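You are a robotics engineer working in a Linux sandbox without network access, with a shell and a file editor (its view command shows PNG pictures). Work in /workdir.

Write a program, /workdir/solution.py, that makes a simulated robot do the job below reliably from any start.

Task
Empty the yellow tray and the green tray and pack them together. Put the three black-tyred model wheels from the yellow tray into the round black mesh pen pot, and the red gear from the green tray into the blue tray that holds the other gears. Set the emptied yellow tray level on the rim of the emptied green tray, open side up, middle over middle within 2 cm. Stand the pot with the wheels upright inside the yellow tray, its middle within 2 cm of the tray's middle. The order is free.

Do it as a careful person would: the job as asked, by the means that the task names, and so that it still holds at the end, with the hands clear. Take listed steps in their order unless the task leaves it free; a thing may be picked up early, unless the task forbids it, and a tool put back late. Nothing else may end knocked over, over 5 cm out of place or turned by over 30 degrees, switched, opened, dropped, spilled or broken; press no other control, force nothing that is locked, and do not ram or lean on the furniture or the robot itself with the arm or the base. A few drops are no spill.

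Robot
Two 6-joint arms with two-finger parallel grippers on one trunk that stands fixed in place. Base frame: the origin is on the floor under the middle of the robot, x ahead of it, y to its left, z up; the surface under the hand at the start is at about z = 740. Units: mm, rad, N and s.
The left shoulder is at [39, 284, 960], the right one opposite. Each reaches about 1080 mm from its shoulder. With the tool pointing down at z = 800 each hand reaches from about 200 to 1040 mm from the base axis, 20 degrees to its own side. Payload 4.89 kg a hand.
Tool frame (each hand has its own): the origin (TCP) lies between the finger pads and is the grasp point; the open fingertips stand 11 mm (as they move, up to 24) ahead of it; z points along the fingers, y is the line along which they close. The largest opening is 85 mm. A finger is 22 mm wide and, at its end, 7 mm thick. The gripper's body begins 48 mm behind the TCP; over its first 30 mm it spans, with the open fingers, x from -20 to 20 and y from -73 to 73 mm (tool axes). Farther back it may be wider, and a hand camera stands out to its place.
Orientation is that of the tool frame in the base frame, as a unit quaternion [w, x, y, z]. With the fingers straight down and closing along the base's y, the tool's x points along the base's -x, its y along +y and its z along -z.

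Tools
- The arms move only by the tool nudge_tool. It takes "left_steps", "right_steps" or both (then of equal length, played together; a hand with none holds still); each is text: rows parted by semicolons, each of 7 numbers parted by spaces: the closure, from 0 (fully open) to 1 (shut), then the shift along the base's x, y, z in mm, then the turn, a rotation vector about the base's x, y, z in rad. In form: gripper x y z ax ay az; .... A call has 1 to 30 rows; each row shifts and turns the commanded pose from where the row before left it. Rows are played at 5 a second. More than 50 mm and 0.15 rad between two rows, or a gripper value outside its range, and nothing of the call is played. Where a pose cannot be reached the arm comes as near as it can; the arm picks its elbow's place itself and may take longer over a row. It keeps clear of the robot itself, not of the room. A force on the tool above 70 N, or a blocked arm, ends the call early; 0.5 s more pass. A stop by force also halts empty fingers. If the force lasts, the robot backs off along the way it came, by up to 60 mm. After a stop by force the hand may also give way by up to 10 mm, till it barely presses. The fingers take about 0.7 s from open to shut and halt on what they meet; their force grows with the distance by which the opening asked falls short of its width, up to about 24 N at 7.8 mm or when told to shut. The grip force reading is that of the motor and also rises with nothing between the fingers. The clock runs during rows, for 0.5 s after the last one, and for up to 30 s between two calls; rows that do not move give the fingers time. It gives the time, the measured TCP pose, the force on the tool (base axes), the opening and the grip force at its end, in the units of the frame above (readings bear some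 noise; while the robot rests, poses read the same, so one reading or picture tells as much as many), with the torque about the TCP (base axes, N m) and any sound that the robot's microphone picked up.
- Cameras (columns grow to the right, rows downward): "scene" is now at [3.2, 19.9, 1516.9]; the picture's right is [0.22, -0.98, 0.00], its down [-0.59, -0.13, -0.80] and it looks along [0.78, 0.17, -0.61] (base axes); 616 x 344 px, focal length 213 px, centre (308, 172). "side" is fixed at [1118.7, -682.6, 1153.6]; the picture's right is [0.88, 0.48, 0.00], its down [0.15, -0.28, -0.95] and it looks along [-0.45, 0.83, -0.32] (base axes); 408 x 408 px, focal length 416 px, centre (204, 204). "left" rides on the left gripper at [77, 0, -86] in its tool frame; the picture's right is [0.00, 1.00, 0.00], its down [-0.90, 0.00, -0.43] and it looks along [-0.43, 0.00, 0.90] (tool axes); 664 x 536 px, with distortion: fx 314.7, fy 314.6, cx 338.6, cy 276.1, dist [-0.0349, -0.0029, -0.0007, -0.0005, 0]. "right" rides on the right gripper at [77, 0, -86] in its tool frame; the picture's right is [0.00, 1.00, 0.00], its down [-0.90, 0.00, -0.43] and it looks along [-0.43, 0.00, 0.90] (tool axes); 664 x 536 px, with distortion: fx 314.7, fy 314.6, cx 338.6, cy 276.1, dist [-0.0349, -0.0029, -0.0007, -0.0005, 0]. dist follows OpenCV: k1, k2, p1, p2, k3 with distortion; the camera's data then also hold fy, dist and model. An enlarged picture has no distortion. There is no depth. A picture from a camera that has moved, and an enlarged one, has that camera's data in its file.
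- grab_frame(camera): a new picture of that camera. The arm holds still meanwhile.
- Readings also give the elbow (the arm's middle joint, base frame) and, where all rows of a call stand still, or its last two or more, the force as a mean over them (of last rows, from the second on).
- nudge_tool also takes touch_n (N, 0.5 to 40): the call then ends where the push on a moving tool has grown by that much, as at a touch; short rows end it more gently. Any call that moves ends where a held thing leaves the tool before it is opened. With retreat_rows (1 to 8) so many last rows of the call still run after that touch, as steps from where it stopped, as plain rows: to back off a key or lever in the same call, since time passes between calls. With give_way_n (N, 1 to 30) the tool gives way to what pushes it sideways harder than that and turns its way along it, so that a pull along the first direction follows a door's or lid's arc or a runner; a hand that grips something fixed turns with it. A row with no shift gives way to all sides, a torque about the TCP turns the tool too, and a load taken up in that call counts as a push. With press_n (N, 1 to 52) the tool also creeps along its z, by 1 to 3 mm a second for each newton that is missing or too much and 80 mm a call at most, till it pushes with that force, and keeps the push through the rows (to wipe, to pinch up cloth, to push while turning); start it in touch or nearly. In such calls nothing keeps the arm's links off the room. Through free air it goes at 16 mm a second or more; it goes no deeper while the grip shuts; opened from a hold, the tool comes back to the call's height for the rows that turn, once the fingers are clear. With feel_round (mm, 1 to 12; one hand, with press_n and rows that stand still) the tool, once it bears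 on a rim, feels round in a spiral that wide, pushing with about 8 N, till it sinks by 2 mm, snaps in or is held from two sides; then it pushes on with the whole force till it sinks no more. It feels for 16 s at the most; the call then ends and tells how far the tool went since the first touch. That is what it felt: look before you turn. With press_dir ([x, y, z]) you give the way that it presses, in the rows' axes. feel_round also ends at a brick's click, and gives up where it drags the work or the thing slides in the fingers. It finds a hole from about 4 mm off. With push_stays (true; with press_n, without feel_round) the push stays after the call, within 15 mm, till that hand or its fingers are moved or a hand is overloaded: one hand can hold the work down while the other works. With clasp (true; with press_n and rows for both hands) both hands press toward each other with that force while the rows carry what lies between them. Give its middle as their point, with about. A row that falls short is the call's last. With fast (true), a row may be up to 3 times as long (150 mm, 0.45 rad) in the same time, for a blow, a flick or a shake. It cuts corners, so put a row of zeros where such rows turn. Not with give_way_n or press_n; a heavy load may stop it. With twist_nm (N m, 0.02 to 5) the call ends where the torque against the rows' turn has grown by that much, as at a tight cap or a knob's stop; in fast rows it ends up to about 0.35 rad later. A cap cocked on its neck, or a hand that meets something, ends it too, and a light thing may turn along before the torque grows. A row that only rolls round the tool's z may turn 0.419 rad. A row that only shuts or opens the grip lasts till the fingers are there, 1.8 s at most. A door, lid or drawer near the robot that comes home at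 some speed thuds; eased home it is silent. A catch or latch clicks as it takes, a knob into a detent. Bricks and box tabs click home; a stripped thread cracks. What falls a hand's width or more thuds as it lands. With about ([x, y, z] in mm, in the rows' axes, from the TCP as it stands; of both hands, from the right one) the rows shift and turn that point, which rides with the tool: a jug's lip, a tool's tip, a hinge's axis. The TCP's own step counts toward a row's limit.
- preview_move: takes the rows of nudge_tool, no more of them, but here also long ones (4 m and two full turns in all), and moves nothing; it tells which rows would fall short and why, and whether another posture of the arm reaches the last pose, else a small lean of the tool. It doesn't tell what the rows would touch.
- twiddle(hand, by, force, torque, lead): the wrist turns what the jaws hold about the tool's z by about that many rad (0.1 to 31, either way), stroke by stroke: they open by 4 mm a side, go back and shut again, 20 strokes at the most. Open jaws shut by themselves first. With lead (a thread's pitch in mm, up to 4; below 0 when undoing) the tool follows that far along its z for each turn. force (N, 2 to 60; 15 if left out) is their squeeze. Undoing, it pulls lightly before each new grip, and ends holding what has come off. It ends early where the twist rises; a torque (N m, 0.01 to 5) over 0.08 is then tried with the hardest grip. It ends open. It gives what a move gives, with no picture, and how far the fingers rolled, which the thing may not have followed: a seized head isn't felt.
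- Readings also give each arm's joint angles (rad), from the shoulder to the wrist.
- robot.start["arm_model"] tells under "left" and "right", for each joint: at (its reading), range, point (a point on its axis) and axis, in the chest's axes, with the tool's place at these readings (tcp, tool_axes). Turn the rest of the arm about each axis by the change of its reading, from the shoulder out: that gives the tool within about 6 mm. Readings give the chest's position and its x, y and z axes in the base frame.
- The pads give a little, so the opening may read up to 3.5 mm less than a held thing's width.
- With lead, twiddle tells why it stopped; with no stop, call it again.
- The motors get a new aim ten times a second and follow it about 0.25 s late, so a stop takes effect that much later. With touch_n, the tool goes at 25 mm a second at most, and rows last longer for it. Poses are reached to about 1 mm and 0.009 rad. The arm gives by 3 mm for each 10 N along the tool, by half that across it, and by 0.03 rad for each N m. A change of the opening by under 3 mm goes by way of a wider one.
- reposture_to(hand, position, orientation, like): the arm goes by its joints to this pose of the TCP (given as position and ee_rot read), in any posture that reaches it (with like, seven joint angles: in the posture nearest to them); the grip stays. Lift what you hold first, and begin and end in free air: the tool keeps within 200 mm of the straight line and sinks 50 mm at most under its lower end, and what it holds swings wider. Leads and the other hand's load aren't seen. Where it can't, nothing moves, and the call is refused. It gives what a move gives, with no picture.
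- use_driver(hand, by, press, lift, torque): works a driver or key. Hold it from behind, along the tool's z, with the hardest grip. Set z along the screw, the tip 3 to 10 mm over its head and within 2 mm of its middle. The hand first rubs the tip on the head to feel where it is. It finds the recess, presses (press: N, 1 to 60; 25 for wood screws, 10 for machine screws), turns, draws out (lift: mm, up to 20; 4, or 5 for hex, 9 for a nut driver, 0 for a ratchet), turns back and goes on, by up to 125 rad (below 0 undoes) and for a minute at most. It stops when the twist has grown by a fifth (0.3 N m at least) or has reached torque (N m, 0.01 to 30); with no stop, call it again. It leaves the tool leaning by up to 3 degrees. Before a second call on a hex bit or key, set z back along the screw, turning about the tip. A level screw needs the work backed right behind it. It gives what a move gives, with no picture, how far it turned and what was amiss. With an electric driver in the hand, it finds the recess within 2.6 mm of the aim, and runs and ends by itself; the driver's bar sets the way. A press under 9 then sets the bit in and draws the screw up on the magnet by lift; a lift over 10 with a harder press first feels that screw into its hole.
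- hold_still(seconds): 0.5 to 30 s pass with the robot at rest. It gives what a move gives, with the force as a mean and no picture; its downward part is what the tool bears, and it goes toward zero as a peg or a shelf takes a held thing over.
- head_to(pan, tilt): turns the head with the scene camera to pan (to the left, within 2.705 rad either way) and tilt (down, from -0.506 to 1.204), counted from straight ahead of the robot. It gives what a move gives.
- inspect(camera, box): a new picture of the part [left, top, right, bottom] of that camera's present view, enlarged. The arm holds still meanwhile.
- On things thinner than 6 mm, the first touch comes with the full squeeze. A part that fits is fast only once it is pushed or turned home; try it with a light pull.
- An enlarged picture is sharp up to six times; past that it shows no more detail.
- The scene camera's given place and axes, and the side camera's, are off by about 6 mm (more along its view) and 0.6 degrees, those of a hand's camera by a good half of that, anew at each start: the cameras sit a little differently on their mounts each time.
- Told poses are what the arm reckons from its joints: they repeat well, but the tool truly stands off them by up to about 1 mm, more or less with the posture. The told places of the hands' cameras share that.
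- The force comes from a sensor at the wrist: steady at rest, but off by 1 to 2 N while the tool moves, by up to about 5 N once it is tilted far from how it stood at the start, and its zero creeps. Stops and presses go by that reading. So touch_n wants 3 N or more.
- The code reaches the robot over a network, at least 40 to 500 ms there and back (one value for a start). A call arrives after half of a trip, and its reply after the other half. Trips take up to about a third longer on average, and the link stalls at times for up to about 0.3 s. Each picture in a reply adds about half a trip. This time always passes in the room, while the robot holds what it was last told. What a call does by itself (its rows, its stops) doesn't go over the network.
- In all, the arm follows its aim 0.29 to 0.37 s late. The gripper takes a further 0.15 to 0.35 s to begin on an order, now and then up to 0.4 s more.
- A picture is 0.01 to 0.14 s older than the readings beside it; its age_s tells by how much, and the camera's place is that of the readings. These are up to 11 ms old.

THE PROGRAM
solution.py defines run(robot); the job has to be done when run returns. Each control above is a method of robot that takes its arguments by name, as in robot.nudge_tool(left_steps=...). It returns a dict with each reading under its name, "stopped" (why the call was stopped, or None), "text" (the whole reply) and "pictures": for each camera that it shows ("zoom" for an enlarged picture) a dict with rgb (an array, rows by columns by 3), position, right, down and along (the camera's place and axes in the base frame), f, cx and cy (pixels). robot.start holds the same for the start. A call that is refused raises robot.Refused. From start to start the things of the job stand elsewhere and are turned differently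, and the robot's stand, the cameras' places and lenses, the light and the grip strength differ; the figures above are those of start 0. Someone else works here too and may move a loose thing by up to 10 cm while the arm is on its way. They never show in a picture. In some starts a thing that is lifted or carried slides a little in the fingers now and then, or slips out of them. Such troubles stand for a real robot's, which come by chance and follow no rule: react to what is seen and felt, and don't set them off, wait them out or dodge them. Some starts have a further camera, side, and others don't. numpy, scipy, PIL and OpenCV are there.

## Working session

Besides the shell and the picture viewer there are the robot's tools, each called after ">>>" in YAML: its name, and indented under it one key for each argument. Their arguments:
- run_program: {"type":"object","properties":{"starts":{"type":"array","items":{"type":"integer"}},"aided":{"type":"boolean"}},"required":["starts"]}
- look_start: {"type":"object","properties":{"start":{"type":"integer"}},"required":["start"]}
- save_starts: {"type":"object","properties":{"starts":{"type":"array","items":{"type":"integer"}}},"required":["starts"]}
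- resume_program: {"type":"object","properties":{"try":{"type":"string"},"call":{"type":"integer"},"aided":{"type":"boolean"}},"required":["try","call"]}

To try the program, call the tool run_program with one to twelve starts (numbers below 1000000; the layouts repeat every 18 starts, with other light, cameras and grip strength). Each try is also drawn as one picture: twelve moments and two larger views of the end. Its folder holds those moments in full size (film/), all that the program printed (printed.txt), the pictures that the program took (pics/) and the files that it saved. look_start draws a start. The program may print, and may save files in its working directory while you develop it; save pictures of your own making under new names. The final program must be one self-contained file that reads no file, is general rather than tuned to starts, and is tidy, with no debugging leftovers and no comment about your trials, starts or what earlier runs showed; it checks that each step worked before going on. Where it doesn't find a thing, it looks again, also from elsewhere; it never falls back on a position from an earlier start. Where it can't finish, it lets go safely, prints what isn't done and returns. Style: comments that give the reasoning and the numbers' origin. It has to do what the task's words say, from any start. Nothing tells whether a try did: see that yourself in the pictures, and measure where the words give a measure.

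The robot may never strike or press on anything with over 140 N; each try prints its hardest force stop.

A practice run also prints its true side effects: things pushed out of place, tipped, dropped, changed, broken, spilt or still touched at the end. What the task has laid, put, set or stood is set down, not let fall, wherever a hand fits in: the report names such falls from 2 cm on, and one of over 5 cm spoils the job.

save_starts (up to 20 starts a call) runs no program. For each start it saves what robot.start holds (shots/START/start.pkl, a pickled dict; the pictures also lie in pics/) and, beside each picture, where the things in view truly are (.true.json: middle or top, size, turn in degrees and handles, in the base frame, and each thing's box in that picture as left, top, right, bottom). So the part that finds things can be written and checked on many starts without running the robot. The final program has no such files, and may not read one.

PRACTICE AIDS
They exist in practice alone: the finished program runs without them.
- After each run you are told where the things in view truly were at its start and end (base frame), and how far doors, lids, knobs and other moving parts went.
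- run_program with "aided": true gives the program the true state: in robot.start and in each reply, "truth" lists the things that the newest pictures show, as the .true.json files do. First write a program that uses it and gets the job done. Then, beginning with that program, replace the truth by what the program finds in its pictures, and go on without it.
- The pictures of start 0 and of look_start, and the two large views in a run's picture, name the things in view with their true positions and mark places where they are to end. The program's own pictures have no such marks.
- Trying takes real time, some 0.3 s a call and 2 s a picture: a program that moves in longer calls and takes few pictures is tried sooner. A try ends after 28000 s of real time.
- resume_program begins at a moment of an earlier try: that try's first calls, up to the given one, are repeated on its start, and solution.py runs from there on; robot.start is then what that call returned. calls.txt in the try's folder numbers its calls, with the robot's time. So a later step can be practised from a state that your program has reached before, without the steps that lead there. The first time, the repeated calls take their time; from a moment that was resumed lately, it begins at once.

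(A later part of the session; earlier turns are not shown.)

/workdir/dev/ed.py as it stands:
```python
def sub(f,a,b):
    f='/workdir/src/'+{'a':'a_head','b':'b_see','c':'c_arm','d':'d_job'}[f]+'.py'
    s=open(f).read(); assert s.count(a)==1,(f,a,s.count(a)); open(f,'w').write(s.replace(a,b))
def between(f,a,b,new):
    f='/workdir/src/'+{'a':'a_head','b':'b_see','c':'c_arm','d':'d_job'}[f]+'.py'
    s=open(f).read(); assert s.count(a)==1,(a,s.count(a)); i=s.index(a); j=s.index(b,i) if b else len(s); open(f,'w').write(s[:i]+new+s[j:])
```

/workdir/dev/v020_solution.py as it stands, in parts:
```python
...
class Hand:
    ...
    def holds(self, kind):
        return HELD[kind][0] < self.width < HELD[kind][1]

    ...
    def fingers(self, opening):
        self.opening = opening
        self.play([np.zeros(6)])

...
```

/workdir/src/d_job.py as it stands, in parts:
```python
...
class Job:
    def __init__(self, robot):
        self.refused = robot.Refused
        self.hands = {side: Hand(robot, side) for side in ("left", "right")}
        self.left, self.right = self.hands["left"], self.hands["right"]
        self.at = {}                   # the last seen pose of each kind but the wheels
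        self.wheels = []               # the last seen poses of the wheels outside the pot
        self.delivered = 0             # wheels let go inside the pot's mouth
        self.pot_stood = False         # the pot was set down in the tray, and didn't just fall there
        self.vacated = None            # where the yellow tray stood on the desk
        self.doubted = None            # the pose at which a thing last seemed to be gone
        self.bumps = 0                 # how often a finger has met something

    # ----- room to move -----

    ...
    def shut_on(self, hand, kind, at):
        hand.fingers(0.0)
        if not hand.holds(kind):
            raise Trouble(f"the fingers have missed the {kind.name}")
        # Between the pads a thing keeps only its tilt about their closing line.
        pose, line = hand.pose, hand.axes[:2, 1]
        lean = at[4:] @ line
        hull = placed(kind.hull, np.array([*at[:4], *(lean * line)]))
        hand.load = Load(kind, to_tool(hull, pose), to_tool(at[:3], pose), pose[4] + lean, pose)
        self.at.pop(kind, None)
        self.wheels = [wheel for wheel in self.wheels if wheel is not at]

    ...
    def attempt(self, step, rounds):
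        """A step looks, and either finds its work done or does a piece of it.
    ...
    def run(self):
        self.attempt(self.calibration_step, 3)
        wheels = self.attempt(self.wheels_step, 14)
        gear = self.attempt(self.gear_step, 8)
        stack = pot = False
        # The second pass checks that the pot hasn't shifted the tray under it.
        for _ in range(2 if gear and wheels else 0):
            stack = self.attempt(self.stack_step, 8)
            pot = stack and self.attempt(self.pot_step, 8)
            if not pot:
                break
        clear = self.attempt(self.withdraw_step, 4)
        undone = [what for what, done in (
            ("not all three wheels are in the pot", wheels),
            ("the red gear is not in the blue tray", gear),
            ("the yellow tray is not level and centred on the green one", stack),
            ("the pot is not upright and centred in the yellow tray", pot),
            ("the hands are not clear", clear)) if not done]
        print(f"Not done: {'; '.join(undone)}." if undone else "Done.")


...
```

>>> run_program:
  starts: [200,201,202,203,204,205,206,207,208,209,210,211]

```text
start 200: the program ran to its end; ended at 313 s after 149 calls; force stops 0; side effects: none; picture: runs/020_start200/film.png
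truly, at the start (base frame, mm): model wheel middle [716.0, 50.0, 755.0], turned -52.0 degrees; pen pot middle [700.0, -318.0, 789.0], turned -67.0 degrees; model wheel middle [664.0, -10.0, 755.0], turned -58.0 degrees; model wheel middle [716.0, -70.0, 755.0], turned -62.0 degrees; thirty-six-tooth gear middle [690.0, 250.0, 747.0], turned -90.0 degrees; gears tray top [948.0, -95.0, 743.0], turned 151.0 degrees; wheels tray middle [690.0, -10.0, 760.0], turned -90.0 degrees; spare gears tray middle [690.0, 250.0, 760.0], turned -90.0 degrees; wheels tray top [690.0, -10.0, 743.0], turned -90.0 degrees
truly, at the end (base frame, mm): model wheel middle [688.0, 249.0, 821.0], turned -47.0 degrees; pen pot middle [692.0, 247.0, 833.0], turned -67.0 degrees; model wheel middle [691.0, 248.0, 799.0], turned -59.0 degrees; model wheel middle [691.0, 247.0, 843.0], turned -58.0 degrees; thirty-six-tooth gear middle [898.0, -86.0, 747.0], turned 52.0 degrees; gears tray top [948.0, -95.0, 743.0], turned 151.0 degrees; wheels tray middle [692.0, 249.0, 800.0], turned -75.0 degrees; spare gears tray middle [690.0, 250.0, 760.0], turned -90.0 degrees; wheels tray top [692.0, 249.0, 783.0], turned -75.0 degrees; main mouse middle [716.0, 624.0, 761.0], turned -48.0 degrees; hard mouse pad middle [687.0, 643.0, 741.0], turned -87.0 degrees
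truly, parts that move: generator crank turns from 0 (shut) to 360 (open) degrees: -0 at the start, -0 to -0 on the way, -0 at the end; generator pinion turns from 0 (shut) to 360 (open) degrees: 0 at the start, 0 to 0 on the way, 0 at the end; top drawer slides from 0 (shut) to 380 (open) mm: 0 at the start, 0 to 0 on the way, 0 at the end; main mouse second button slides from 0 (shut) to 1 (open) mm: -0 at the start, -0 to -0 on the way, -0 at the end; charger lid turns from 0 (shut) to 110 (open) degrees: -0 at the start, -0 to -0 on the way, -0 at the end; disc tray slides from 0 (shut) to 140 (open) mm: 0 at the start, 0 to 0 on the way, 0 at the end; main mouse wheel turns from 0 (shut) to 360 (open) degrees: -0 at the start, -0 to -0 on the way, -0 at the end
Done.

start 201: the program ran to its end; ended at 332 s after 149 calls; force stops 0; side effects: none; picture: runs/020_start201/film.png
truly, at the start (base frame, mm): model wheel middle [766.0, 50.0, 755.0], turned -52.0 degrees; pen pot middle [792.0, -303.0, 789.0], turned 39.0 degrees; model wheel middle [714.0, -10.0, 755.0], turned -58.0 degrees; model wheel middle [766.0, -70.0, 755.0], turned -62.0 degrees; thirty-six-tooth gear middle [740.0, 250.0, 747.0], turned -90.0 degrees; gears tray top [948.0, -32.0, 743.0], turned 144.0 degrees; wheels tray middle [740.0, -10.0, 760.0], turned -90.0 degrees; spare gears tray middle [740.0, 250.0, 760.0], turned -90.0 degrees; wheels tray top [740.0, -10.0, 743.0], turned -90.0 degrees
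truly, at the end (base frame, mm): model wheel middle [738.0, 252.0, 821.0], turned -23.0 degrees; pen pot middle [743.0, 250.0, 833.0], turned 63.0 degrees; model wheel middle [743.0, 250.0, 799.0], turned -37.0 degrees; model wheel middle [745.0, 251.0, 843.0], turned -37.0 degrees; thirty-six-tooth gear middle [895.0, -13.0, 747.0], turned -129.0 degrees; gears tray top [948.0, -32.0, 743.0], turned 144.0 degrees; wheels tray middle [741.0, 249.0, 800.0], turned -75.0 degrees; spare gears tray middle [740.0, 250.0, 760.0], turned -90.0 degrees; wheels tray top [741.0, 249.0, 783.0], turned -75.0 degrees
truly, parts that move: generator crank turns from 0 (shut) to 360 (open) degrees: -0 at the start, -0 to -0 on the way, -0 at the end; generator pinion turns from 0 (shut) to 360 (open) degrees: 0 at the start, 0 to 0 on the way, 0 at the end; kitchen scale tare button slides from 0 (shut) to 2 (open) mm: -0 at the start, -0 to -0 on the way, -0 at the end; top drawer slides from 0 (shut) to 380 (open) mm: 0 at the start, 0 to 0 on the way, 0 at the end; charger lid turns from 0 (shut) to 110 (open) degrees: -0 at the start, -0 to -0 on the way, -0 at the end; main mouse second button slides from 0 (shut) to 1 (open) mm: -0 at the start, -0 to -0 on the way, -0 at the end; main mouse wheel turns from 0 (shut) to 360 (open) degrees: -0 at the start, -0 to -0 on the way, -0 at the end
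Done.

start 202: the program ran to its end; ended at 295 s after 145 calls; force stops 0; side effects: none; picture: runs/020_start202/film.png
truly, at the start (base frame, mm): model wheel middle [716.0, 50.0, 755.0], turned -52.0 degrees; pen pot middle [726.0, -171.0, 789.0], turned 106.0 degrees; model wheel middle [664.0, -10.0, 755.0], turned -58.0 degrees; model wheel middle [716.0, -70.0, 755.0], turned -62.0 degrees; thirty-six-tooth gear middle [690.0, 250.0, 747.0], turned -90.0 degrees; gears tray top [913.0, 61.0, 743.0], turned 107.0 degrees; wheels tray middle [690.0, -10.0, 760.0], turned -90.0 degrees; spare gears tray middle [690.0, 250.0, 760.0], turned -90.0 degrees; wheels tray top [690.0, -10.0, 743.0], turned -90.0 degrees
truly, at the end (base frame, mm): model wheel middle [696.0, 251.0, 821.0], turned -51.0 degrees; pen pot middle [693.0, 251.0, 833.0], turned 106.0 degrees; model wheel middle [695.0, 250.0, 799.0], turned -61.0 degrees; model wheel middle [689.0, 244.0, 843.0], turned -57.0 degrees; thirty-six-tooth gear middle [887.0, 103.0, 750.0], turned 60.0 degrees; gears tray top [913.0, 61.0, 743.0], turned 107.0 degrees; wheels tray middle [692.0, 250.0, 800.0], turned -75.0 degrees; spare gears tray middle [690.0, 250.0, 760.0], turned -90.0 degrees; wheels tray top [692.0, 250.0, 783.0], turned -75.0 degrees; main mouse middle [716.0, 624.0, 761.0], turned -48.0 degrees; hard mouse pad middle [687.0, 643.0, 741.0], turned -87.0 degrees
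truly, parts that move: generator crank turns from 0 (shut) to 360 (open) degrees: -0 at the start, -0 to -0 on the way, -0 at the end; charger lid turns from 0 (shut) to 110 (open) degrees: -0 at the start, -0 to -0 on the way, -0 at the end; main mouse second button slides from 0 (shut) to 1 (open) mm: -0 at the start, -0 to -0 on the way, -0 at the end
Done.

start 203: the program ran to its end; ended at 342 s after 153 calls; force stops 0; side effects: none; picture: runs/020_start203/film.png
truly, at the start (base frame, mm): model wheel middle [716.0, 100.0, 755.0], turned -52.0 degrees; pen pot middle [695.0, -261.0, 789.0], turned -56.0 degrees; model wheel middle [664.0, 40.0, 755.0], turned -58.0 degrees; model wheel middle [716.0, -20.0, 755.0], turned -62.0 degrees; thirty-six-tooth gear middle [690.0, 300.0, 747.0], turned -90.0 degrees; gears tray top [943.0, -12.0, 743.0], turned -8.0 degrees; wheels tray middle [690.0, 40.0, 760.0], turned -90.0 degrees; spare gears tray middle [690.0, 300.0, 760.0], turned -90.0 degrees; wheels tray top [690.0, 40.0, 743.0], turned -90.0 degrees
truly, at the end (base frame, mm): model wheel middle [692.0, 291.0, 821.0], turned -50.0 degrees; pen pot middle [691.0, 298.0, 833.0], turned -55.0 degrees; model wheel middle [693.0, 292.0, 799.0], turned -60.0 degrees; model wheel middle [691.0, 296.0, 843.0], turned -61.0 degrees; thirty-six-tooth gear middle [993.0, -5.0, 750.0], turned -108.0 degrees; gears tray top [943.0, -12.0, 743.0], turned -8.0 degrees; wheels tray middle [690.0, 299.0, 800.0], turned -75.0 degrees; spare gears tray middle [690.0, 300.0, 760.0], turned -90.0 degrees; wheels tray top [690.0, 299.0, 783.0], turned -75.0 degrees
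truly, parts that move: generator crank turns from 0 (shut) to 360 (open) degrees: -0 at the start, -0 to -0 on the way, -0 at the end; generator pinion turns from 0 (shut) to 360 (open) degrees: 0 at the start, 0 to 0 on the way, 0 at the end; top drawer slides from 0 (shut) to 380 (open) mm: 0 at the start, 0 to 0 on the way, 0 at the end; main mouse second button slides from 0 (shut) to 1 (open) mm: -0 at the start, -0 to -0 on the way, -0 at the end
Done.

start 204: the program ran to its end; ended at 362 s after 145 calls; force stops 0; side effects: none; picture: runs/020_start204/film.png
truly, at the start (base frame, mm): model wheel middle [716.0, 50.0, 755.0], turned -52.0 degrees; pen pot middle [823.0, -381.0, 789.0], turned 161.0 degrees; model wheel middle [664.0, -10.0, 755.0], turned -58.0 degrees; model wheel middle [716.0, -70.0, 755.0], turned -62.0 degrees; thirty-six-tooth gear middle [690.0, 250.0, 747.0], turned -90.0 degrees; gears tray top [881.0, -91.0, 743.0], turned -7.0 degrees; wheels tray middle [690.0, -10.0, 760.0], turned -90.0 degrees; spare gears tray middle [690.0, 250.0, 760.0], turned -90.0 degrees; wheels tray top [690.0, -10.0, 743.0], turned -90.0 degrees; eject button middle [841.0, 571.0, 1014.0], slid to -0.0 (shut 0.0, open 2.0)
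truly, at the end (base frame, mm): model wheel middle [693.0, 252.0, 843.0], turned -51.0 degrees; pen pot middle [692.0, 251.0, 833.0], turned 161.0 degrees; model wheel middle [692.0, 251.0, 799.0], turned -62.0 degrees; model wheel middle [690.0, 243.0, 821.0], turned -66.0 degrees; thirty-six-tooth gear middle [926.0, -85.0, 750.0], turned -112.0 degrees; gears tray top [881.0, -91.0, 743.0], turned -7.0 degrees; wheels tray middle [693.0, 249.0, 800.0], turned -75.0 degrees; spare gears tray middle [690.0, 250.0, 760.0], turned -90.0 degrees; wheels tray top [693.0, 249.0, 783.0], turned -75.0 degrees; main mouse middle [716.0, 624.0, 761.0], turned -48.0 degrees; programming lead plug middle [832.0, 669.0, 968.0], turned -90.0 degrees; hard mouse pad middle [687.0, 643.0, 741.0], turned -87.0 degrees
truly, parts that move: eject button slides from 0 (shut) to 2 (open) mm: -0 at the start, -0 to -0 on the way, -0 at the end; generator crank turns from 0 (shut) to 360 (open) degrees: -0 at the start, -0 to -0 on the way, -0 at the end; generator pinion turns from 0 (shut) to 360 (open) degrees: 0 at the start, 0 to 0 on the way, 0 at the end; kitchen scale tare button slides from 0 (shut) to 2 (open) mm: -0 at the start, -0 to -0 on the way, -0 at the end; top drawer slides from 0 (shut) to 380 (open) mm: 0 at the start, 0 to 0 on the way, 0 at the end; main mouse second button slides from 0 (shut) to 1 (open) mm: -0 at the start, -0 to -0 on the way, -0 at the end; main mouse wheel turns from 0 (shut) to 360 (open) degrees: -0 at the start, -0 to -0 on the way, -0 at the end
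Done.

start 205: the program ran to its end; ended at 346 s after 147 calls; force stops 0; side effects: none; picture: runs/020_start205/film.png
truly, at the start (base frame, mm): model wheel middle [716.0, 50.0, 755.0], turned -52.0 degrees; pen pot middle [715.0, -339.0, 789.0], turned -139.0 degrees; model wheel middle [664.0, -10.0, 755.0], turned -58.0 degrees; model wheel middle [716.0, -70.0, 755.0], turned -62.0 degrees; thirty-six-tooth gear middle [690.0, 250.0, 747.0], turned -90.0 degrees; gears tray top [885.0, 114.0, 743.0], turned -6.0 degrees; wheels tray middle [690.0, -10.0, 760.0], turned -90.0 degrees; spare gears tray middle [690.0, 250.0, 760.0], turned -90.0 degrees; wheels tray top [690.0, -10.0, 743.0], turned -90.0 degrees; twenty-tooth gear middle [829.0, 150.0, 747.0], turned -27.0 degrees
truly, at the end (base frame, mm): model wheel middle [690.0, 248.0, 843.0], turned -50.0 degrees; pen pot middle [692.0, 248.0, 833.0], turned -139.0 degrees; model wheel middle [692.0, 246.0, 799.0], turned -61.0 degrees; model wheel middle [689.0, 243.0, 821.0], turned -63.0 degrees; thirty-six-tooth gear middle [940.0, 123.0, 750.0], turned -99.0 degrees; gears tray top [885.0, 114.0, 743.0], turned -6.0 degrees; wheels tray middle [692.0, 249.0, 800.0], turned -105.0 degrees; spare gears tray middle [690.0, 250.0, 760.0], turned -90.0 degrees; wheels tray top [692.0, 249.0, 783.0], turned -105.0 degrees; main mouse middle [716.0, 624.0, 761.0], turned -48.0 degrees; hard mouse pad middle [687.0, 643.0, 741.0], turned -87.0 degrees
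truly, parts that move: generator crank turns from 0 (shut) to 360 (open) degrees: -0 at the start, -0 to -0 on the way, -0 at the end; generator pinion turns from 0 (shut) to 360 (open) degrees: 0 at the start, 0 to 0 on the way, 0 at the end; kitchen scale tare button slides from 0 (shut) to 2 (open) mm: -0 at the start, -0 to -0 on the way, -0 at the end; top drawer slides from 0 (shut) to 380 (open) mm: 0 at the start, 0 to 0 on the way, 0 at the end; charger lid turns from 0 (shut) to 110 (open) degrees: -0 at the start, -0 to -0 on the way, -0 at the end; middle drawer slides from 0 (shut) to 380 (open) mm: 0 at the start, 0 to 0 on the way, 0 at the end; main mouse second button slides from 0 (shut) to 1 (open) mm: -0 at the start, -0 to -0 on the way, -0 at the end; main mouse wheel turns from 0 (shut) to 360 (open) degrees: -0 at the start, -0 to -0 on the way, -0 at the end
Done.

start 206: the program ran to its end; ended at 354 s after 143 calls; force stops 0; side effects: none; picture: runs/020_start206/film.png
truly, at the start (base frame, mm): model wheel middle [816.0, 50.0, 755.0], turned -52.0 degrees; pen pot middle [935.0, -131.0, 789.0], turned -130.0 degrees; model wheel middle [764.0, -10.0, 755.0], turned -58.0 degrees; model wheel middle [816.0, -70.0, 755.0], turned -62.0 degrees; thirty-six-tooth gear middle [790.0, 250.0, 747.0], turned -90.0 degrees; gears tray top [1025.0, 67.0, 743.0], turned -143.0 degrees; wheels tray middle [790.0, -10.0, 760.0], turned -90.0 degrees; spare gears tray middle [790.0, 250.0, 760.0], turned -90.0 degrees; wheels tray top [790.0, -10.0, 743.0], turned -90.0 degrees
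truly, at the end (base frame, mm): model wheel middle [793.0, 254.0, 821.0], turned -45.0 degrees; pen pot middle [791.0, 251.0, 833.0], turned -124.0 degrees; model wheel middle [789.0, 247.0, 799.0], turned 150.0 degrees; model wheel middle [795.0, 246.0, 843.0], turned -33.0 degrees; thirty-six-tooth gear middle [993.0, 35.0, 750.0], turned 42.0 degrees; gears tray top [1025.0, 67.0, 743.0], turned -143.0 degrees; wheels tray middle [791.0, 250.0, 800.0], turned -75.0 degrees; spare gears tray middle [790.0, 249.0, 760.0], turned -90.0 degrees; wheels tray top [791.0, 250.0, 783.0], turned -75.0 degrees
truly, parts that move: charger lid turns from 0 (shut) to 110 (open) degrees: -0 at the start, -0 to -0 on the way, -0 at the end; main mouse second button slides from 0 (shut) to 1 (open) mm: -0 at the start, -0 to -0 on the way, -0 at the end; main mouse wheel turns from 0 (shut) to 360 (open) degrees: -0 at the start, -0 to -0 on the way, -0 at the end
Done.

start 207: the program ran to its end; ended at 348 s after 158 calls; force stops 0; side effects: none; picture: runs/020_start207/film.png
truly, at the start (base frame, mm): model wheel middle [766.0, 100.0, 755.0], turned -52.0 degrees; pen pot middle [667.0, -167.0, 789.0], turned -106.0 degrees; model wheel middle [714.0, 40.0, 755.0], turned -58.0 degrees; model wheel middle [766.0, -20.0, 755.0], turned -62.0 degrees; thirty-six-tooth gear middle [740.0, 300.0, 747.0], turned -90.0 degrees; gears tray top [976.0, 156.0, 743.0], turned -113.0 degrees; wheels tray middle [740.0, 40.0, 760.0], turned -90.0 degrees; spare gears tray middle [740.0, 300.0, 760.0], turned -90.0 degrees; wheels tray top [740.0, 40.0, 743.0], turned -90.0 degrees
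truly, at the end (base frame, mm): model wheel middle [742.0, 300.0, 843.0], turned -54.0 degrees; pen pot middle [742.0, 300.0, 833.0], turned -109.0 degrees; model wheel middle [742.0, 299.0, 799.0], turned -59.0 degrees; model wheel middle [741.0, 300.0, 821.0], turned -63.0 degrees; thirty-six-tooth gear middle [970.0, 110.0, 750.0], turned 62.0 degrees; gears tray top [976.0, 156.0, 743.0], turned -113.0 degrees; wheels tray middle [740.0, 301.0, 800.0], turned -75.0 degrees; spare gears tray middle [740.0, 300.0, 760.0], turned -90.0 degrees; wheels tray top [740.0, 301.0, 783.0], turned -75.0 degrees
truly, parts that move: generator crank turns from 0 (shut) to 360 (open) degrees: -0 at the start, -0 to -0 on the way, -0 at the end; top drawer slides from 0 (shut) to 380 (open) mm: 0 at the start, 0 to 0 on the way, 0 at the end; generator pinion turns from 0 (shut) to 360 (open) degrees: 0 at the start, 0 to 0 on the way, 0 at the end; charger lid turns from 0 (shut) to 110 (open) degrees: -0 at the start, -0 to -0 on the way, -0 at the end; main mouse second button slides from 0 (shut) to 1 (open) mm: -0 at the start, -0 to -0 on the way, -0 at the end; main mouse wheel turns from 0 (shut) to 360 (open) degrees: -0 at the start, -0 to -0 on the way, -0 at the end; main mouse main button slides from 0 (shut) to 1 (open) mm: -0 at the start, -0 to -0 on the way, -0 at the end
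Done.

start 208: the program ran to its end; ended at 318 s after 147 calls; force stops 0; side effects: none; picture: runs/020_start208/film.png
truly, at the start (base frame, mm): model wheel middle [766.0, 100.0, 755.0], turned -52.0 degrees; pen pot middle [710.0, -213.0, 789.0], turned -157.0 degrees; model wheel middle [714.0, 40.0, 755.0], turned -58.0 degrees; model wheel middle [766.0, -20.0, 755.0], turned -62.0 degrees; thirty-six-tooth gear middle [740.0, 300.0, 747.0], turned -90.0 degrees; gears tray top [966.0, 86.0, 743.0], turned 9.0 degrees; wheels tray middle [740.0, 40.0, 760.0], turned -90.0 degrees; spare gears tray middle [740.0, 300.0, 760.0], turned -90.0 degrees; wheels tray top [740.0, 40.0, 743.0], turned -90.0 degrees; memory stick middle [884.0, 484.0, 744.0], turned -70.0 degrees
truly, at the end (base frame, mm): model wheel middle [749.0, 298.0, 821.0], turned -49.0 degrees; pen pot middle [742.0, 300.0, 833.0], turned -157.0 degrees; model wheel middle [744.0, 297.0, 799.0], turned -63.0 degrees; model wheel middle [743.0, 301.0, 843.0], turned -62.0 degrees; thirty-six-tooth gear middle [1026.0, 112.0, 747.0], turned 97.0 degrees; gears tray top [966.0, 86.0, 743.0], turned 9.0 degrees; wheels tray middle [742.0, 299.0, 800.0], turned -75.0 degrees; spare gears tray middle [740.0, 300.0, 760.0], turned -90.0 degrees; wheels tray top [742.0, 299.0, 783.0], turned -75.0 degrees
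truly, parts that move: generator crank turns from 0 (shut) to 360 (open) degrees: -0 at the start, -0 to -0 on the way, -0 at the end; generator pinion turns from 0 (shut) to 360 (open) degrees: 0 at the start, 0 to 0 on the way, 0 at the end; top drawer slides from 0 (shut) to 380 (open) mm: 0 at the start, 0 to 0 on the way, 0 at the end; kitchen scale tare button slides from 0 (shut) to 2 (open) mm: -0 at the start, -0 to -0 on the way, -0 at the end; charger lid turns from 0 (shut) to 110 (open) degrees: -0 at the start, -0 to -0 on the way, -0 at the end; main mouse second button slides from 0 (shut) to 1 (open) mm: -0 at the start, -0 to -0 on the way, -0 at the end
Done.

start 209: the program ran to its end; ended at 341 s after 142 calls; force stops 0; side effects: none; picture: runs/020_start209/film.png
truly, at the start (base frame, mm): model wheel middle [766.0, 50.0, 755.0], turned -52.0 degrees; pen pot middle [884.0, -80.0, 789.0], turned 2.0 degrees; model wheel middle [714.0, -10.0, 755.0], turned -58.0 degrees; model wheel middle [766.0, -70.0, 755.0], turned -62.0 degrees; thirty-six-tooth gear middle [740.0, 250.0, 747.0], turned -90.0 degrees; gears tray top [928.0, 136.0, 743.0], turned 8.0 degrees; wheels tray middle [740.0, -10.0, 760.0], turned -90.0 degrees; spare gears tray middle [740.0, 250.0, 760.0], turned -90.0 degrees; wheels tray top [740.0, -10.0, 743.0], turned -90.0 degrees
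truly, at the end (base frame, mm): model wheel middle [735.0, 245.0, 821.0], turned -52.0 degrees; pen pot middle [740.0, 247.0, 833.0], turned 1.0 degrees; model wheel middle [742.0, 246.0, 799.0], turned -62.0 degrees; model wheel middle [739.0, 245.0, 843.0], turned -63.0 degrees; thirty-six-tooth gear middle [974.0, 159.0, 747.0], turned 104.0 degrees; gears tray top [928.0, 136.0, 743.0], turned 8.0 degrees; wheels tray middle [740.0, 250.0, 800.0], turned -75.0 degrees; spare gears tray middle [741.0, 250.0, 760.0], turned -90.0 degrees; wheels tray top [740.0, 250.0, 783.0], turned -75.0 degrees
truly, parts that move: charger lid turns from 0 (shut) to 110 (open) degrees: -0 at the start, -0 to -0 on the way, -0 at the end
Done.

start 210: the program ran to its end; ended at 317 s after 148 calls; force stops 0; side effects: none; picture: runs/020_start210/film.png
truly, at the start (base frame, mm): model wheel middle [766.0, 100.0, 755.0], turned -52.0 degrees; pen pot middle [691.0, -308.0, 789.0], turned -124.0 degrees; model wheel middle [714.0, 40.0, 755.0], turned -58.0 degrees; model wheel middle [766.0, -20.0, 755.0], turned -62.0 degrees; thirty-six-tooth gear middle [740.0, 300.0, 747.0], turned -90.0 degrees; gears tray top [932.0, 115.0, 743.0], turned 22.0 degrees; wheels tray middle [740.0, 40.0, 760.0], turned -90.0 degrees; spare gears tray middle [740.0, 300.0, 760.0], turned -90.0 degrees; wheels tray top [740.0, 40.0, 743.0], turned -90.0 degrees
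truly, at the end (base frame, mm): model wheel middle [740.0, 301.0, 843.0], turned -51.0 degrees; pen pot middle [739.0, 300.0, 833.0], turned -124.0 degrees; model wheel middle [739.0, 297.0, 799.0], turned -62.0 degrees; model wheel middle [734.0, 294.0, 821.0], turned -57.0 degrees; thirty-six-tooth gear middle [972.0, 143.0, 750.0], turned 59.0 degrees; gears tray top [932.0, 115.0, 743.0], turned 22.0 degrees; wheels tray middle [740.0, 300.0, 800.0], turned -105.0 degrees; spare gears tray middle [740.0, 300.0, 760.0], turned -90.0 degrees; wheels tray top [740.0, 300.0, 783.0], turned -105.0 degrees
truly, parts that move: generator crank turns from 0 (shut) to 360 (open) degrees: -0 at the start, -0 to -0 on the way, -0 at the end; generator pinion turns from 0 (shut) to 360 (open) degrees: 0 at the start, 0 to 0 on the way, 0 at the end; top drawer slides from 0 (shut) to 380 (open) mm: 0 at the start, 0 to 0 on the way, 0 at the end; kitchen scale tare button slides from 0 (shut) to 2 (open) mm: -0 at the start, -0 to -0 on the way, -0 at the end; charger lid turns from 0 (shut) to 110 (open) degrees: -0 at the start, -0 to -0 on the way, -0 at the end; middle drawer slides from 0 (shut) to 380 (open) mm: 0 at the start, 0 to 0 on the way, 0 at the end
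Done.

start 211: the program ran to its end; ended at 322 s after 148 calls; force stops 0; side effects: none; picture: runs/020_start211/film.png
truly, at the start (base frame, mm): model wheel middle [766.0, 100.0, 755.0], turned -52.0 degrees; pen pot middle [770.0, -331.0, 789.0], turned 130.0 degrees; model wheel middle [714.0, 40.0, 755.0], turned -58.0 degrees; model wheel middle [766.0, -20.0, 755.0], turned -62.0 degrees; thirty-six-tooth gear middle [740.0, 300.0, 747.0], turned -90.0 degrees; gears tray top [947.0, 102.0, 743.0], turned -40.0 degrees; wheels tray middle [740.0, 40.0, 760.0], turned -90.0 degrees; spare gears tray middle [740.0, 300.0, 760.0], turned -90.0 degrees; wheels tray top [740.0, 40.0, 743.0], turned -90.0 degrees
truly, at the end (base frame, mm): model wheel middle [741.0, 301.0, 843.0], turned -26.0 degrees; pen pot middle [742.0, 298.0, 833.0], turned 154.0 degrees; model wheel middle [741.0, 294.0, 799.0], turned -39.0 degrees; model wheel middle [743.0, 291.0, 821.0], turned -39.0 degrees; thirty-six-tooth gear middle [1003.0, 80.0, 747.0], turned -102.0 degrees; gears tray top [947.0, 102.0, 743.0], turned -40.0 degrees; wheels tray middle [741.0, 300.0, 800.0], turned -75.0 degrees; spare gears tray middle [740.0, 300.0, 760.0], turned -90.0 degrees; wheels tray top [741.0, 300.0, 783.0], turned -75.0 degrees
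truly, parts that move: generator crank turns from 0 (shut) to 360 (open) degrees: -0 at the start, -0 to -0 on the way, -0 at the end; generator pinion turns from 0 (shut) to 360 (open) degrees: 0 at the start, 0 to 0 on the way, 0 at the end; kitchen scale tare button slides from 0 (shut) to 2 (open) mm: -0 at the start, -0 to -0 on the way, -0 at the end; top drawer slides from 0 (shut) to 380 (open) mm: 0 at the start, 0 to 0 on the way, 0 at the end; charger lid turns from 0 (shut) to 110 (open) degrees: -0 at the start, -0 to -0 on the way, -0 at the end; main mouse second button slides from 0 (shut) to 1 (open) mm: -0 at the start, -0 to -0 on the way, -0 at the end; main mouse wheel turns from 0 (shut) to 360 (open) degrees: -0 at the start, -0 to -0 on the way, -0 at the end
Done.
```

```bash
cd /workdir && cp solution.py dev/v020_solution.py && ls runs/020_start206 runs/020_start206/film; cat runs/020_*/printed.txt
```

```text
runs/020_start206:
calls.txt
film
film.png
pics
printed.txt
solution.py

runs/020_start206/film:
00_0s.png
01_19s.png
02_42s.png
03_72s.png
04_93s.png
05_115s.png
06_138s.png
07_170s.png
08_205s.png
09_255s.png
10_301s.png
11_354s.png
Done.
Done.
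Done.
Done.
Done.
Done.
Done.
Done.
Done.
Done.
Done.
Done.
```

View /workdir/runs/020_start206/film.png

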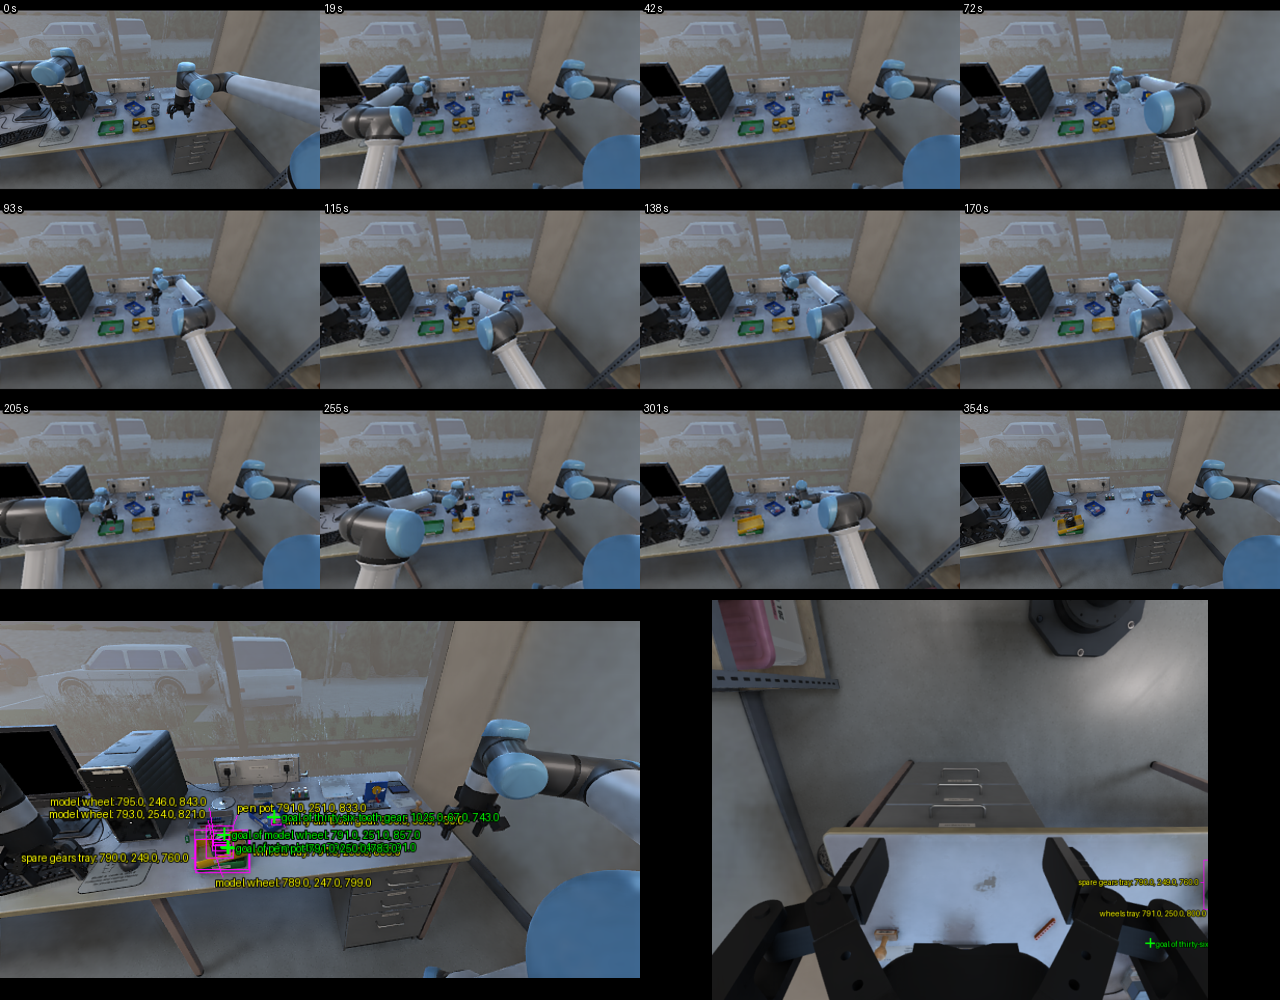

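```bash
cd /workdir && cat > /tmp/e.py <<'EOF'
exec(open('dev/ed.py').read())
between('d','''        wheels = self.attempt(self.wheels_step, 14)
''','''        clear = self.attempt(''','''        # A later step may undo an earlier one, as when the pot shifts the tray
        # under it, so all are gone through again until none has taken anything.
        for _ in range(4):
            grips = self.grips
            wheels = self.attempt(self.wheels_step, 14)
            gear = self.attempt(self.gear_step, 8)
            stack = wheels and gear and self.attempt(self.stack_step, 8)
            pot = stack and self.attempt(self.pot_step, 8)
            if not pot or self.grips == grips:
                break
''')
sub('d','''        self.bumps = 0                 # how often a finger has met something
''','''        self.bumps = 0                 # how often a finger has met something
        self.grips = 0                 # how often the fingers have shut
''')
sub('d','''        hand.fingers(0.0)
        if not hand.holds(kind):''','''        self.grips += 1
        hand.fingers(0.0)
        if not hand.holds(kind):''')
EOF
python3 /tmp/e.py; for f in src/*.py; do awk -v f=$f '{ if (length($0)>100) print f":"FNR": "$0 }' $f; done
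```

```text
src/b_see.py:60:         return np.linalg.norm(np.maximum(q, 0), axis=-1) + np.minimum(q.max(axis=-1), 0) - TRAY_CORNER
src/b_see.py:226:     return ((edges.view.project(placed(edges.points, pose)) - edges.pixels) * edges.normals).sum(axis=1)
src/b_see.py:245:     return Found(pose, edges.visible / len(kind.ring), inliers / edges.visible, clarity(view, kind, pose))
src/b_see.py:283:     nearby = cv2.blur(((maps.max(axis=0) > kind.contrast / 2) if coloured else free[0]).astype(np.float32),
src/c_arm.py:74:         self.base = np.add(robot.start["chest position"], robot.start["arm_model"][side]["point"][0])
src/c_arm.py:147:             text = ";".join(" ".join(f"{v:.5f}" for v in (closure, *row)) for row in rows[first:first + 30])
src/c_arm.py:168:                 parts = math.ceil(max(np.linalg.norm(row[:3]) / 49, np.linalg.norm(turn) / 0.148, 1))
src/d_job.py:40:         self.pot_stood = False         # the pot was set down in the tray, and didn't just fall there
src/d_job.py:70:                     least = min(least, np.maximum(kind.beside(own_xy(near, at)), near[:, 2] - top).min())
src/d_job.py:88:         if opening is not None and hand.lowest(hand.pose) > self.skyline(hand, hand.pose, hand.pose):
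src/d_job.py:131:                     options.append((astray + 3 * far + 0.06 * abs(yaw - now[3] - turn), tuple(pose)))
src/d_job.py:148:                 for pose in search(self.unblocked(view, kind), kind, levels, area, visible, **slacks)]
src/d_job.py:160:                     self.at.update((other, pose) for pose in self.search(hand, view, other, visible=0.85)[:1])
src/d_job.py:173:                 found = self.search(hand, view, kind, around(guess, 125), z_slack=20.0, tilt_slack=0.3)
src/d_job.py:218:         for distance, turn, pitch in ((400, 0, 0.2), (270, 1.4, -0.35), (270, 0, 0.35), (270, -1.4, -0.1)):
src/d_job.py:219:             self.travel(hand, hand.viewpoint(place + [0, 0, 20], distance, heading + turn, pitch), OPEN)
src/d_job.py:243:             x = least_squares(lambda v: np.concatenate([soft(errors(v), scale) / 0.3, (v - first) / spread]),
src/d_job.py:477:         spots = box(np.linspace(-inner[0], inner[0], 33), np.linspace(-inner[1], inner[1], 19), [TRAY_FLOOR])
src/d_job.py:503:         green = max((fit(view, GREEN, level_pose([*yellow[:2], hand.table], yellow[3] + turn), z_slack=1.0)
src/d_job.py:526:         walls = [placed(np.array([0, s * (TRAY_HALF[1] - TRAY_WALL / 2), 13]), yellow) for s in (1, -1)]
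src/d_job.py:534:             yaws = [under[3] + turn + half for turn in (STACK_TURN, -STACK_TURN) for half in (0, math.pi)]
src/d_job.py:560:         return max((hand for hand in grasps if grasps[hand]), key=lambda hand: grasps[hand].score, default=None)
src/d_job.py:588:         if self.pot_stood and abs(pot[2] - floor[2]) < 8 and tilt(pot) < 0.06 and dist(pot, floor) < CENTRED:
```

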